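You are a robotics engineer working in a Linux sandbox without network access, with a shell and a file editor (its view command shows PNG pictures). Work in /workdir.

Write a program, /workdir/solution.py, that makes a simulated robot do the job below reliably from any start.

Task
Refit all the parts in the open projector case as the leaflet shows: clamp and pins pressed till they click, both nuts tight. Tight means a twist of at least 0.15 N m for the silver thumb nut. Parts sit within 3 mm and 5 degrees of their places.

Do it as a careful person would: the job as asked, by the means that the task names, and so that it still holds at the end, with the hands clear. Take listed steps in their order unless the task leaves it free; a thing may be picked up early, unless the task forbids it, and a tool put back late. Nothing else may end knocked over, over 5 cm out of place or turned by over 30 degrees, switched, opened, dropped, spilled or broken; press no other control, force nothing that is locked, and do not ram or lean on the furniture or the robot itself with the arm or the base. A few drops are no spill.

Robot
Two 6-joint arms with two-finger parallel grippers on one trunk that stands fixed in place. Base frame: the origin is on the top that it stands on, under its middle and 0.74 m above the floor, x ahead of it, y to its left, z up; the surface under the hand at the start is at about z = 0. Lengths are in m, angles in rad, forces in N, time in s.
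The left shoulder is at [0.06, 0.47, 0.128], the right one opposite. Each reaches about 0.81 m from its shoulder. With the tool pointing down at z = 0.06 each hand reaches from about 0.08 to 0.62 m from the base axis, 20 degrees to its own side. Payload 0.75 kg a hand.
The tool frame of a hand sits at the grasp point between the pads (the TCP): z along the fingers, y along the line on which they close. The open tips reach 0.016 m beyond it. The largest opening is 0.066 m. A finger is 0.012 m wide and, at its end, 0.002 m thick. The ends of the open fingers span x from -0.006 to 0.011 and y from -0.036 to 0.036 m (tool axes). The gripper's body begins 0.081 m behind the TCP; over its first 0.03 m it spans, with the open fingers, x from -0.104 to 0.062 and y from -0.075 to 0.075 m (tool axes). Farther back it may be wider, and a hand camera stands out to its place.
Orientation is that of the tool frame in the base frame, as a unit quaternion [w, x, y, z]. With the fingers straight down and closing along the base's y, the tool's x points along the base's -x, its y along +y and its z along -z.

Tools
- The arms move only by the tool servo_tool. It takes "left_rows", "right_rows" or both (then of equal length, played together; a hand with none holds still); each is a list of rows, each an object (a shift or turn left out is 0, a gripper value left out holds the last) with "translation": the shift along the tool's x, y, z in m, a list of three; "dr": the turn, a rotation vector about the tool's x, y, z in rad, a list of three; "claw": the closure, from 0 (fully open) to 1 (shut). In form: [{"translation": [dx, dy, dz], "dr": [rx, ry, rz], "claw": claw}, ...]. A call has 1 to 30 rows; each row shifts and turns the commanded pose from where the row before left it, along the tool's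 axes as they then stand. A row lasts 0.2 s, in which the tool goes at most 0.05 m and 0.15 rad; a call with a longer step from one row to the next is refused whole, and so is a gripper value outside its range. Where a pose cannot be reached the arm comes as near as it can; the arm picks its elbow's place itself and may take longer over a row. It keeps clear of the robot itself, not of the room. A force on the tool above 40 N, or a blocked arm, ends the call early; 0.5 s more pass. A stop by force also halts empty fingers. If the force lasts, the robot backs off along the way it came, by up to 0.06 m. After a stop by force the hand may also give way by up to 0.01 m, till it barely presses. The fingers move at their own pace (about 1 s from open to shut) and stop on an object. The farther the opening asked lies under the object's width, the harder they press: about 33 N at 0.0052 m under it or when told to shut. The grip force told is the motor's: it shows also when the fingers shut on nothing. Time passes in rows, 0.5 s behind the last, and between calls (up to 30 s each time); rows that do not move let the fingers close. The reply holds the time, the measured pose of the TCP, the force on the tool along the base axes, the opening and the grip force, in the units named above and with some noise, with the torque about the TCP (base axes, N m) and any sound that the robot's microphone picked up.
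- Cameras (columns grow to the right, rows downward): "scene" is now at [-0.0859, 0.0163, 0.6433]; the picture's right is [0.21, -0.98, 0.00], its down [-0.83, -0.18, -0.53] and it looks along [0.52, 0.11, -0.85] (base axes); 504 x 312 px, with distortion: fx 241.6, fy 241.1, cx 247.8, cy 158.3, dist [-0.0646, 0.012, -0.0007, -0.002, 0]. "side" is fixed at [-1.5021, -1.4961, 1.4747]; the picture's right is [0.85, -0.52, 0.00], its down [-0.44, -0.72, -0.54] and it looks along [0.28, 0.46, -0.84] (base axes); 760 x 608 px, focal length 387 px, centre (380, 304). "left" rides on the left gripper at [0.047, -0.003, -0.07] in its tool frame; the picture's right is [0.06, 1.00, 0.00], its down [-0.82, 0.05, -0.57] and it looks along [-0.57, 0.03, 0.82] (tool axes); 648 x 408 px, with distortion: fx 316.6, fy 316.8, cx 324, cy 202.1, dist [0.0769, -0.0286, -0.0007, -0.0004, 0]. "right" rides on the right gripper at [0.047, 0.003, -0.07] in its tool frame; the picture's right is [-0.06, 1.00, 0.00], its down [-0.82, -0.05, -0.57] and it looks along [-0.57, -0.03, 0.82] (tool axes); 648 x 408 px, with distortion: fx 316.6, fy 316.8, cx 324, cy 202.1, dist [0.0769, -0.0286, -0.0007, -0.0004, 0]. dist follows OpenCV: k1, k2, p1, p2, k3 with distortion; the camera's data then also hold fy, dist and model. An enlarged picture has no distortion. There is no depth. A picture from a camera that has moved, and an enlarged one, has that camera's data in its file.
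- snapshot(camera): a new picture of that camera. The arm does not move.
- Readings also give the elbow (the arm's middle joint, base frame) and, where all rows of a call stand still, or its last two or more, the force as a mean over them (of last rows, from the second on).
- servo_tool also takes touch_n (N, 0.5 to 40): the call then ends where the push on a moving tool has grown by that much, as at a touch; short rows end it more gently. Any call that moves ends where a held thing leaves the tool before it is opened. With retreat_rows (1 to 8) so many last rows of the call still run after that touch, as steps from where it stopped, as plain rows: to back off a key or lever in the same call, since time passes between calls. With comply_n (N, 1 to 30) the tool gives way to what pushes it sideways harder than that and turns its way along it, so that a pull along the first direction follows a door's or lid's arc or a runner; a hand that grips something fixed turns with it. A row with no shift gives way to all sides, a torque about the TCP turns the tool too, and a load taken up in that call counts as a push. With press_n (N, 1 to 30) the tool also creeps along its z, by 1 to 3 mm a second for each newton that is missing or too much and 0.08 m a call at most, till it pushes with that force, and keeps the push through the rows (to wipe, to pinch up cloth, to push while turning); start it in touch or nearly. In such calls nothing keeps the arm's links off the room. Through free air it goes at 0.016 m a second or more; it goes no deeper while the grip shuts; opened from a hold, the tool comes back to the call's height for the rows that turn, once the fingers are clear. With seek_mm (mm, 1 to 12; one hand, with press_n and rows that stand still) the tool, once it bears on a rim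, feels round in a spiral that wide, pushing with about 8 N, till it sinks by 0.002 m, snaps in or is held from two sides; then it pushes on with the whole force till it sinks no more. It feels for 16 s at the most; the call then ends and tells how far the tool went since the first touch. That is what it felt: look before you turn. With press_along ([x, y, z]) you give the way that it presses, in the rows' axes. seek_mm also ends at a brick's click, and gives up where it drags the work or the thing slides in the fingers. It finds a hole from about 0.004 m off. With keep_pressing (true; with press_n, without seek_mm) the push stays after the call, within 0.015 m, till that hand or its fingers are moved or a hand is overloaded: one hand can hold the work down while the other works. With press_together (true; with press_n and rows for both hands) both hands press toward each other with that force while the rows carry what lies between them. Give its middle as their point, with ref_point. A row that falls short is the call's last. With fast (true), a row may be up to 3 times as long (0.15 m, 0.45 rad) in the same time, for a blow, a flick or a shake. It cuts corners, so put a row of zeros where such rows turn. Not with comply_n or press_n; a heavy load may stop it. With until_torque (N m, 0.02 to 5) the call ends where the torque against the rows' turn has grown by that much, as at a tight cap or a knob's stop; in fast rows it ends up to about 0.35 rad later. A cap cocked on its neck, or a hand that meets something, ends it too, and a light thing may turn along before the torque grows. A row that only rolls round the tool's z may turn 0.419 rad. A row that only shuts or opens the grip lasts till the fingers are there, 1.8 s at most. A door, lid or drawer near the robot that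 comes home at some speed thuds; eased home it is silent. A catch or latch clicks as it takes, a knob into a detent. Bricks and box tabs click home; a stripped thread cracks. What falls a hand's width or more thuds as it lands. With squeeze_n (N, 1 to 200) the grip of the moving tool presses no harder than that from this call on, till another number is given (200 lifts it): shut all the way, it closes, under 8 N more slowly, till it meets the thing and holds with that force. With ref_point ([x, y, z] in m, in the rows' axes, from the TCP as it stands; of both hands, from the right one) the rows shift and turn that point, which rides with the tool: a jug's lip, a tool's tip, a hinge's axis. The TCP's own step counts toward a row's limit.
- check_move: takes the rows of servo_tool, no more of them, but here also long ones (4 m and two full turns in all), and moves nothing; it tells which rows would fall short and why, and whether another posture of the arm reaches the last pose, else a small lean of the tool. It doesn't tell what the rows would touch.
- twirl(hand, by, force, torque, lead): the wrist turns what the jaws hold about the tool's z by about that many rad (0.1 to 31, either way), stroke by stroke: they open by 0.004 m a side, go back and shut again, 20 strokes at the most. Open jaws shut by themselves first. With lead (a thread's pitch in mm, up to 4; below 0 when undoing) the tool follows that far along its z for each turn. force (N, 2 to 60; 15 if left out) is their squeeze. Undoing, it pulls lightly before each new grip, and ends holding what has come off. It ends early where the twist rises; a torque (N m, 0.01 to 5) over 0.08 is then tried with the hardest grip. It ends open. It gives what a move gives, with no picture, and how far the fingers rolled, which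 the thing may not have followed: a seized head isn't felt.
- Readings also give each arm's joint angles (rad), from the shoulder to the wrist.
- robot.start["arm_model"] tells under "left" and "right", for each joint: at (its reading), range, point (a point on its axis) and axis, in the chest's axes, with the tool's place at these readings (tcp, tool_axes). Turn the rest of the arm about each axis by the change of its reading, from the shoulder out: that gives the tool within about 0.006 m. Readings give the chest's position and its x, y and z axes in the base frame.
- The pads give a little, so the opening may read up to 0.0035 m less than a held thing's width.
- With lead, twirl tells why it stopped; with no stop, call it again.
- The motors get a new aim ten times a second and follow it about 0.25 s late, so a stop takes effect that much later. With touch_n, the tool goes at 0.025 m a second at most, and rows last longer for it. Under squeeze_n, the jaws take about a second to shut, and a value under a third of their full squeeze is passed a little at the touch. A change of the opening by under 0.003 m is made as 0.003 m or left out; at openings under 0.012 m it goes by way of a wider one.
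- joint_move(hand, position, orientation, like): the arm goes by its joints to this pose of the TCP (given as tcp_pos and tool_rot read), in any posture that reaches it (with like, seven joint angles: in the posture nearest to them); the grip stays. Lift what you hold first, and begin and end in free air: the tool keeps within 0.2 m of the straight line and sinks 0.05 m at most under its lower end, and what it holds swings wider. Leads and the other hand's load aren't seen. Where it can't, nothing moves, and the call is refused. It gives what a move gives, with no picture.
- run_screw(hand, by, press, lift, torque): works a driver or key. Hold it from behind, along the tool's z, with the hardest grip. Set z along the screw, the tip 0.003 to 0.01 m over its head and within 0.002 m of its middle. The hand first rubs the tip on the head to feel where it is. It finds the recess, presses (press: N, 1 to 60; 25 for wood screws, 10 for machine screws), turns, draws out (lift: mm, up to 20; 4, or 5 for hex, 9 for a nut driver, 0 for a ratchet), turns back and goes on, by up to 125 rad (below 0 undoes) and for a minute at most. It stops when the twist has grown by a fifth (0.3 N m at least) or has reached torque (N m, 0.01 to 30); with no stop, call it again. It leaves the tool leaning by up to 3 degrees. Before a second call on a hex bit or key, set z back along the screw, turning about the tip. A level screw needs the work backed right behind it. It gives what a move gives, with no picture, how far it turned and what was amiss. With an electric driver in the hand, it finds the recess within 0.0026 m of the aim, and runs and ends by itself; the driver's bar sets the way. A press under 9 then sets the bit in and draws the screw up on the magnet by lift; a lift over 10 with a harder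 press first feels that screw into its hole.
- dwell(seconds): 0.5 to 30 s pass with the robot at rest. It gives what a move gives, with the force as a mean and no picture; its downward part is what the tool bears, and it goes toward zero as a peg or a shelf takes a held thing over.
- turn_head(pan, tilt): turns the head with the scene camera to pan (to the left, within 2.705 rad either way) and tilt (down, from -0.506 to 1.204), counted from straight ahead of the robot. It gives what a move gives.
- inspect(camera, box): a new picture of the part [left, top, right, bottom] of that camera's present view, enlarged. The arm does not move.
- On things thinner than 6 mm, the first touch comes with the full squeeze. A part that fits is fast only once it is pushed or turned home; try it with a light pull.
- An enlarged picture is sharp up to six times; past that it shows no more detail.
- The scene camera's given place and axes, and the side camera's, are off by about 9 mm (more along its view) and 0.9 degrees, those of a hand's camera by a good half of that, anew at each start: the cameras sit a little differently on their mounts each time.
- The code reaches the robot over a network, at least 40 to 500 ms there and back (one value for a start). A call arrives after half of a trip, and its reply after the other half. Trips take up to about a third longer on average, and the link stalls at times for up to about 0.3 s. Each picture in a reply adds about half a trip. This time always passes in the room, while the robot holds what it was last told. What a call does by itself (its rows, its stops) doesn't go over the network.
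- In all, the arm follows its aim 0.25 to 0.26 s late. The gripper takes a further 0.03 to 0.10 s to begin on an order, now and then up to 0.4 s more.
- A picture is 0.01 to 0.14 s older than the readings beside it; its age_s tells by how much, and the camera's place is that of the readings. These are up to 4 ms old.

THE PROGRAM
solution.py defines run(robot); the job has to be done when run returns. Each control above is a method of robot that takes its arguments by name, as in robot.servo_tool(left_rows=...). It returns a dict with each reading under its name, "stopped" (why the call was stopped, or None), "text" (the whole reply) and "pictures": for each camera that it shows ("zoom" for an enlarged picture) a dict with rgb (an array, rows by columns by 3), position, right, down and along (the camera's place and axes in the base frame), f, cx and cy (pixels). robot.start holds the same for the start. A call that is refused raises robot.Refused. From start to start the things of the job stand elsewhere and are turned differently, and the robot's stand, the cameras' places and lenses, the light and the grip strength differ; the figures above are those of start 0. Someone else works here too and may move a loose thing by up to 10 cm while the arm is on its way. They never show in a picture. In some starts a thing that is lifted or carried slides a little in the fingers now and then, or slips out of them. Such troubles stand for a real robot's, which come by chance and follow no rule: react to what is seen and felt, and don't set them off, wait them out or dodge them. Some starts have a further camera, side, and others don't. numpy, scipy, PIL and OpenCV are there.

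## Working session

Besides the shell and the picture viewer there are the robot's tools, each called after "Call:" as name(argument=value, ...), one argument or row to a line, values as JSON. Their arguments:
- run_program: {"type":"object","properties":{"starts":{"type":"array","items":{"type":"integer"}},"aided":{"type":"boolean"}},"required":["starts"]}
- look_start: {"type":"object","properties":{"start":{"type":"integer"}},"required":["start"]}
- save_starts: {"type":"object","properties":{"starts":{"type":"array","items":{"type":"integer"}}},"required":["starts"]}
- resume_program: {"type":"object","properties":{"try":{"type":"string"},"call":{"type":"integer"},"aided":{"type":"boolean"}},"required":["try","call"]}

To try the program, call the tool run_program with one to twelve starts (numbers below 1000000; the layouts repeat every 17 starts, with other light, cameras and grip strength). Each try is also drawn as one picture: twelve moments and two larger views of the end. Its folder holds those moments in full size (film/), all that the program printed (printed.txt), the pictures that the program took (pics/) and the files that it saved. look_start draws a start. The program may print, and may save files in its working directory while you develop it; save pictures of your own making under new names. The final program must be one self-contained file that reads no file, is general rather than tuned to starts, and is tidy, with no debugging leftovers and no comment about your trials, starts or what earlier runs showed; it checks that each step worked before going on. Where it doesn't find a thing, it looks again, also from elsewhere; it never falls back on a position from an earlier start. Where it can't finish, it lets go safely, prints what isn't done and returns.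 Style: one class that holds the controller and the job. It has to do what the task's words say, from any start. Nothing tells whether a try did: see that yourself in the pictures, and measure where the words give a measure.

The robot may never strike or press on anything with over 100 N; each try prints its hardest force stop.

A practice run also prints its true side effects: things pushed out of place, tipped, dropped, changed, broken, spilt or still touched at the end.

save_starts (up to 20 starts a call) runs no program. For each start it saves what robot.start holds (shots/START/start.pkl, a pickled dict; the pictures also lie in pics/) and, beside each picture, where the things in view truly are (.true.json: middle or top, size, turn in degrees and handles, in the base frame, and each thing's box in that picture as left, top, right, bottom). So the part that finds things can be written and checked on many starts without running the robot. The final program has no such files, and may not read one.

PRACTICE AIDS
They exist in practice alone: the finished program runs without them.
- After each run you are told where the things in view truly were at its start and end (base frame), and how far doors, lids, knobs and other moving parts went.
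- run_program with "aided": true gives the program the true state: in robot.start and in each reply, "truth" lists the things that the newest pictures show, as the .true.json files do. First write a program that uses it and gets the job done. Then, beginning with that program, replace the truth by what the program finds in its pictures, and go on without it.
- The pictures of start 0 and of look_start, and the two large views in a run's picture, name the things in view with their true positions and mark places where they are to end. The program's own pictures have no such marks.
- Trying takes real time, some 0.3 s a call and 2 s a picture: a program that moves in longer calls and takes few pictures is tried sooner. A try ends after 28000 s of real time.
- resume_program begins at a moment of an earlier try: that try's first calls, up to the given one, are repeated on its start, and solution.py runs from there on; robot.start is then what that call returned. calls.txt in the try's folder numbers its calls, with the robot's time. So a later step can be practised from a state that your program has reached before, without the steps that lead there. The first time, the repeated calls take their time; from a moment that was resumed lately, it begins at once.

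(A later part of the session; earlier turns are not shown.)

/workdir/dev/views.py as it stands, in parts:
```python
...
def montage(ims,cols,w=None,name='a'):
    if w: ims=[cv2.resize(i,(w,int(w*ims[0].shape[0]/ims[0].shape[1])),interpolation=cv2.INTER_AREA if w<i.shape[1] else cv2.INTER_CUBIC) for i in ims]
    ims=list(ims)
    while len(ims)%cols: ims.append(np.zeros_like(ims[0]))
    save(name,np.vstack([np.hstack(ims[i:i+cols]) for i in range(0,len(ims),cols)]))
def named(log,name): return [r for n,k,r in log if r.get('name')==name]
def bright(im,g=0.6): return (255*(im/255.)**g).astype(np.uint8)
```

View /workdir/v/a.png

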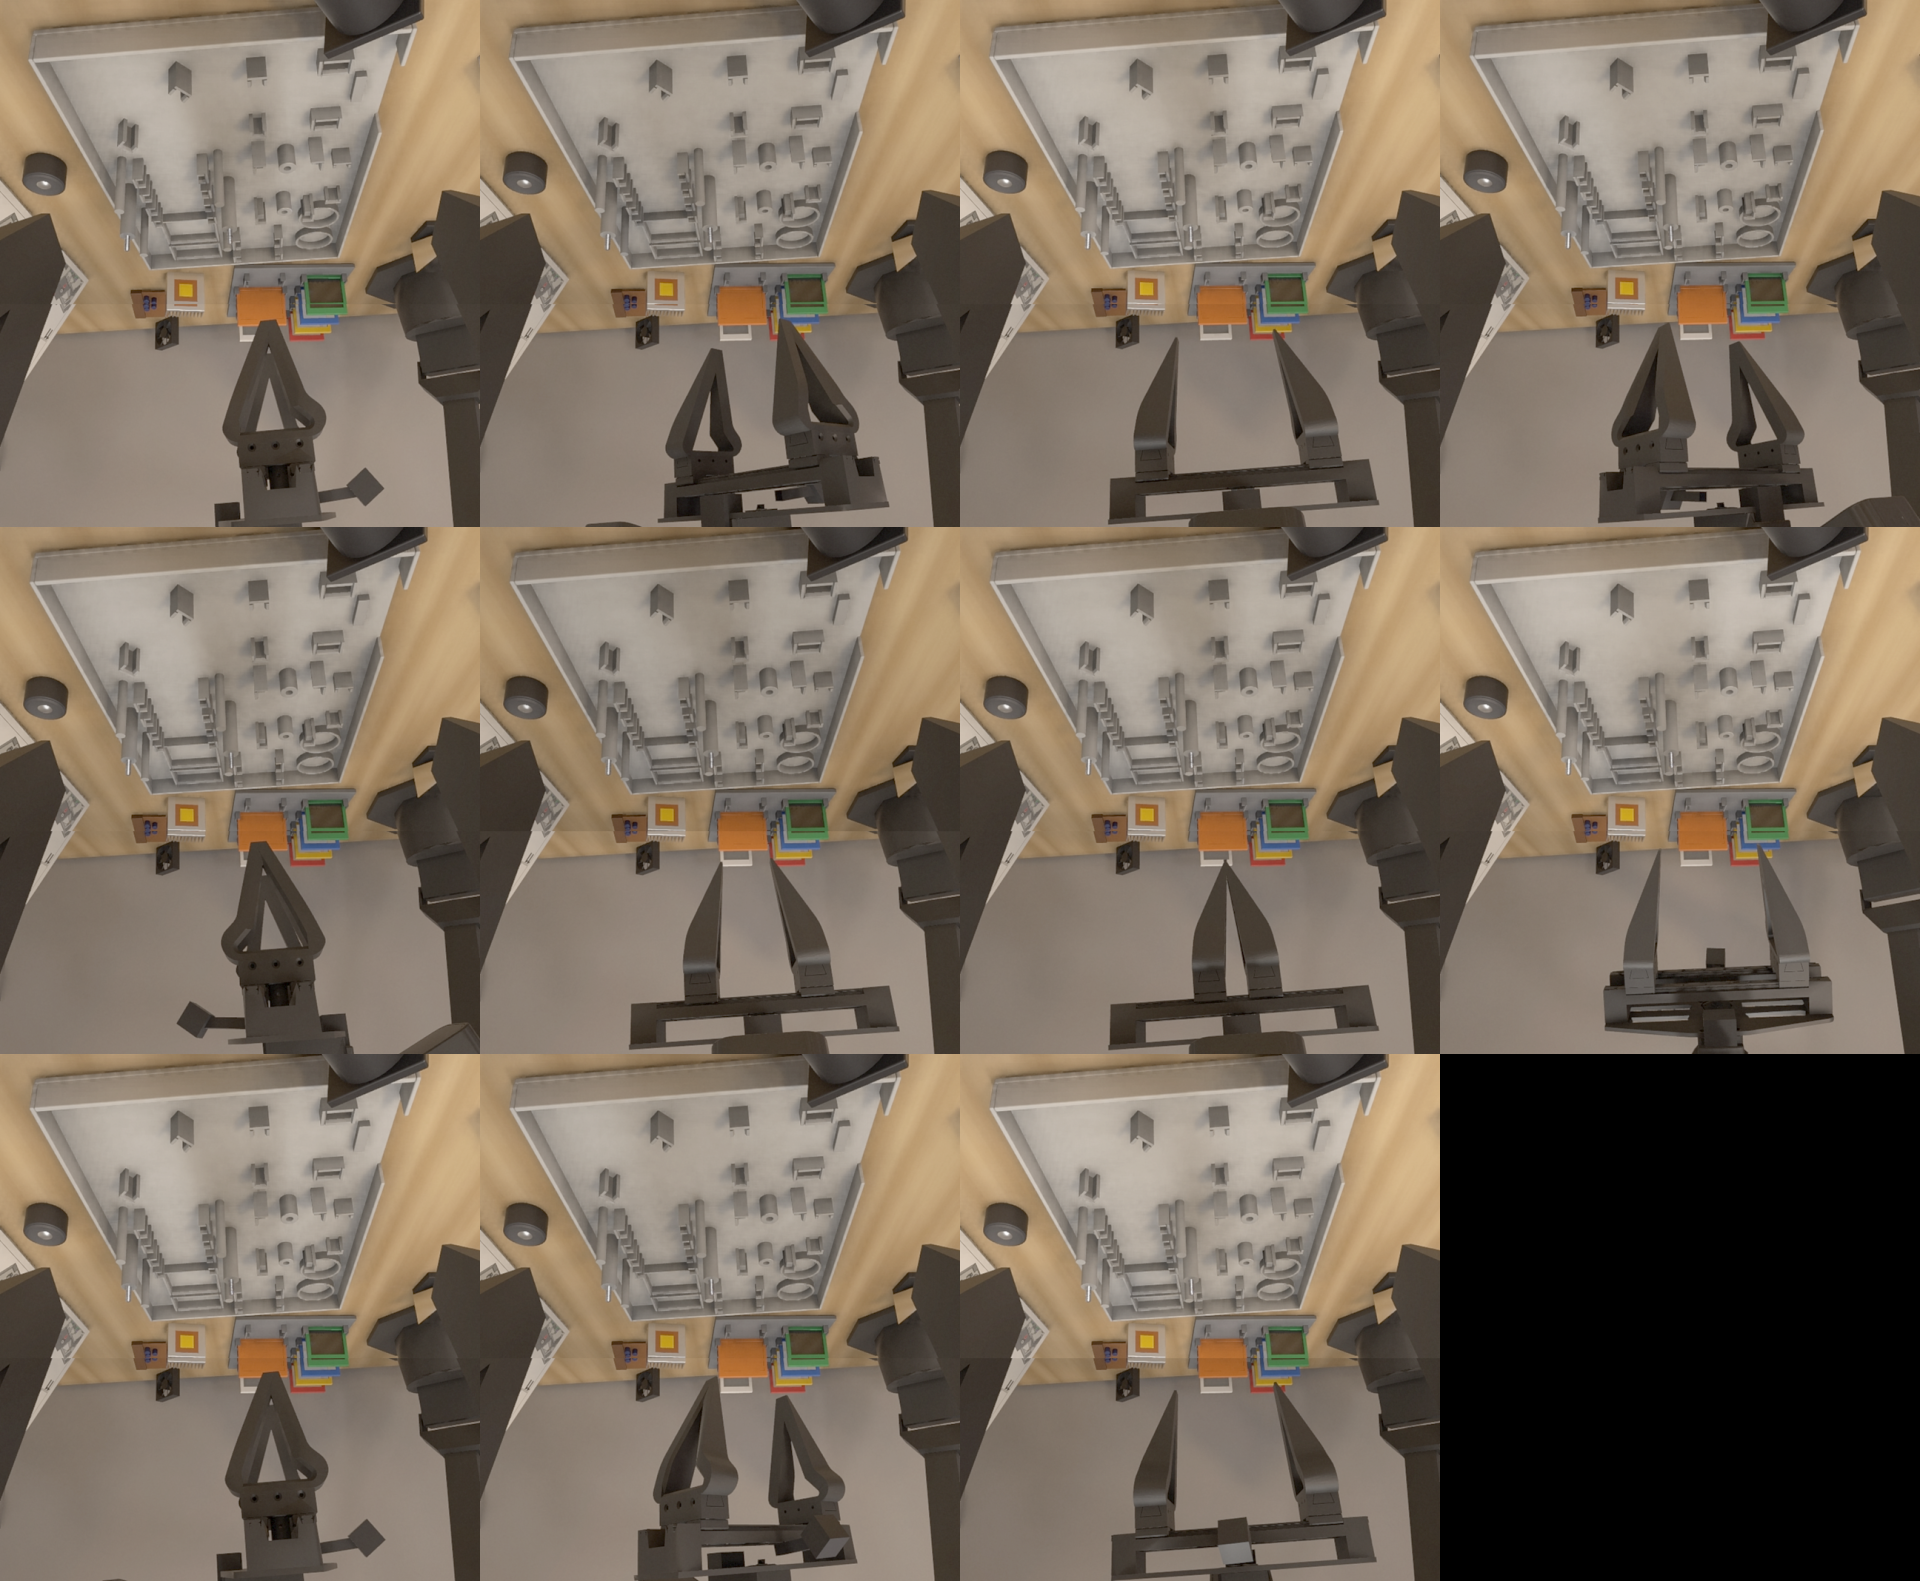

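```bash
cd /workdir/dev; cat > t10.py <<'E'
from dev2 import *
import sys
log=pickle.load(open('../runs/007_start6/log.pkl','rb'))
for out,names in (('a',('lamp','power','fan','funnel')),('b',('mirror','filter','green','red')),('c',('barrel','clamp','nut','cover')),('d',('pin','speaker','main','fingers'))):
    ims=[]
    for n in names:
        R=named(log,n); print(n,len(R))
        ims+=[cv2.resize(bright(r['pictures']['zoom']['rgb'],.8),(486,306),interpolation=cv2.INTER_AREA) for r in R]
    montage(ims,4,name=out)
E
python3 t10.py; cat t8.py t7.py
```

```text
lamp 8
power 8
fan 8
funnel 1
mirror 8
filter 8
green 4
red 6
barrel 8
clamp 5
nut 8
cover 5
pin 8
speaker 2
main 8
fingers 6
from bundle import *
import sys
log=pickle.load(open(sys.argv[1],'rb'))
arm=arms(log[0][2])['left']; L=named(log,'fric')
Q=np.array([qof(arm,r,'left') for r in L]); C=np.array([r['qc'] for r in L])
tau=[]
for r,q in zip(L,Q):
    R=rd(r,'left')[:3,:3]; J=K.jacobian(arm,q); tau.append(J.T@np.r_[R.T@r['left_ft_force']/1000,R.T@r['left_moment']])
tau=np.array(tau)
im=np.full((900,1800,3),255,np.uint8)
for j in range(6):
    for k,sl in enumerate((slice(0,70),slice(70,140))):
        e=np.degrees(C-Q)[sl,j]; dq=np.degrees(np.diff(Q[sl,j])); t=tau[sl,j]
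        a,b=np.polyfit(np.radians(e),t,1); print(j,'k %.1f'%-a,'bias %.2f'%np.degrees(-b/a),'res %.3f'%np.std(t-a*np.radians(e)-b),'e range',e.min().round(2),e.max().round(2),'tau',t.min().round(2),t.max().round(2))
        for x,y in zip(dq,e[1:]-np.degrees(-b/a)):
            cv2.circle(im,(int(j%3*600+300+x*100),int(j//3*450+225-y*150)),3,(255*k,0,255-255*k),-1)
    cv2.line(im,(j%3*600,j//3*450+225),(j%3*600+590,j//3*450+225),(0,0,0)); cv2.line(im,(j%3*600+300,j//3*450),(j%3*600+300,j//3*450+440),(0,0,0))
save('b',cv2.resize(im,None,fx=.66,fy=.66,interpolation=cv2.INTER_AREA))
from bundle import *
from scipy.optimize import least_squares
log=pickle.load(open('../runs/005_start6/log.pkl','rb'))
st=log[0][2]; arm=arms(st)['left']; print(arm)
Gs=groups(log); W=pose(Rz(-90),[350,170,0]); P,poses=pickle.load(open('casefit.pkl','rb'))
D=[]
for g,Tc in list(zip(Gs,poses))[1:]:
    r=g[0][1]; q=qof(arm,r['state'],'left'); C=cam_pose(r['pictures']['zoom']); C[:3,3]*=1000
    Ctrue=W@shift(0,0,2)@inverse(Tc)@inverse(W)@C
    M=inverse(rd(r['state'],'left'))@C
    cm=r['cmd']['left'].copy(); cm[:3,3]*=1000
    qc=K.joints_for(arm,cm,q)
    D.append((q,Ctrue,M,K.gravity_loads(arm,q),qc-q)); print(q.round(2),D[-1][3].round(2),step_of(inverse(D[0][2])@M).round(4),(np.degrees(qc-q)).round(2) if len(D)<13 else '')
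M0=D[0][2]
def res(x,mode):
    out=[]
    for q,Ct,M,g,e in D:
        dq=x[:6]+x[18:24]*g*(mode>0)+x[24:30]*np.tanh(g/0.03)*(mode>1)+x[30:36]*q*(mode>2)
        C=nudge(x[12:18])@K.links(arm,q+dq)[5]@M0@nudge(x[6:12])
        out.append(step_of(inverse(Ct)@C)/[.3,.3,.3,.002,.002,.002])
    return np.r_[np.ravel(out),x[:6]/.05,x[6:12]/[5,5,5,.01,.01,.01],x[12:18]/[3,3,1,.001,.001,.01],x[18:24]/.03,x[24:30]/.01,x[30:36]/.01]
for mode in (0,1,2,3):
    o=least_squares(res,np.zeros(36),args=(mode,)); x=o.x; e=o.fun[:6*len(D)].reshape(-1,6)*[.3,.3,.3,.115,.115,.115]
    print(mode,'rms',np.sqrt((e**2).mean(0)).round(2)); print(' off',np.degrees(x[:6]).round(2),'mount',x[6:9].round(1),np.degrees(x[9:12]).round(2),'base',x[12:15].round(1),np.degrees(x[15:18]).round(2),'\n sag',np.degrees(x[18:24]).round(2),'lash',np.degrees(x[24:30]).round(2),'gain',x[30:].round(4))
print(e.round(2))
```

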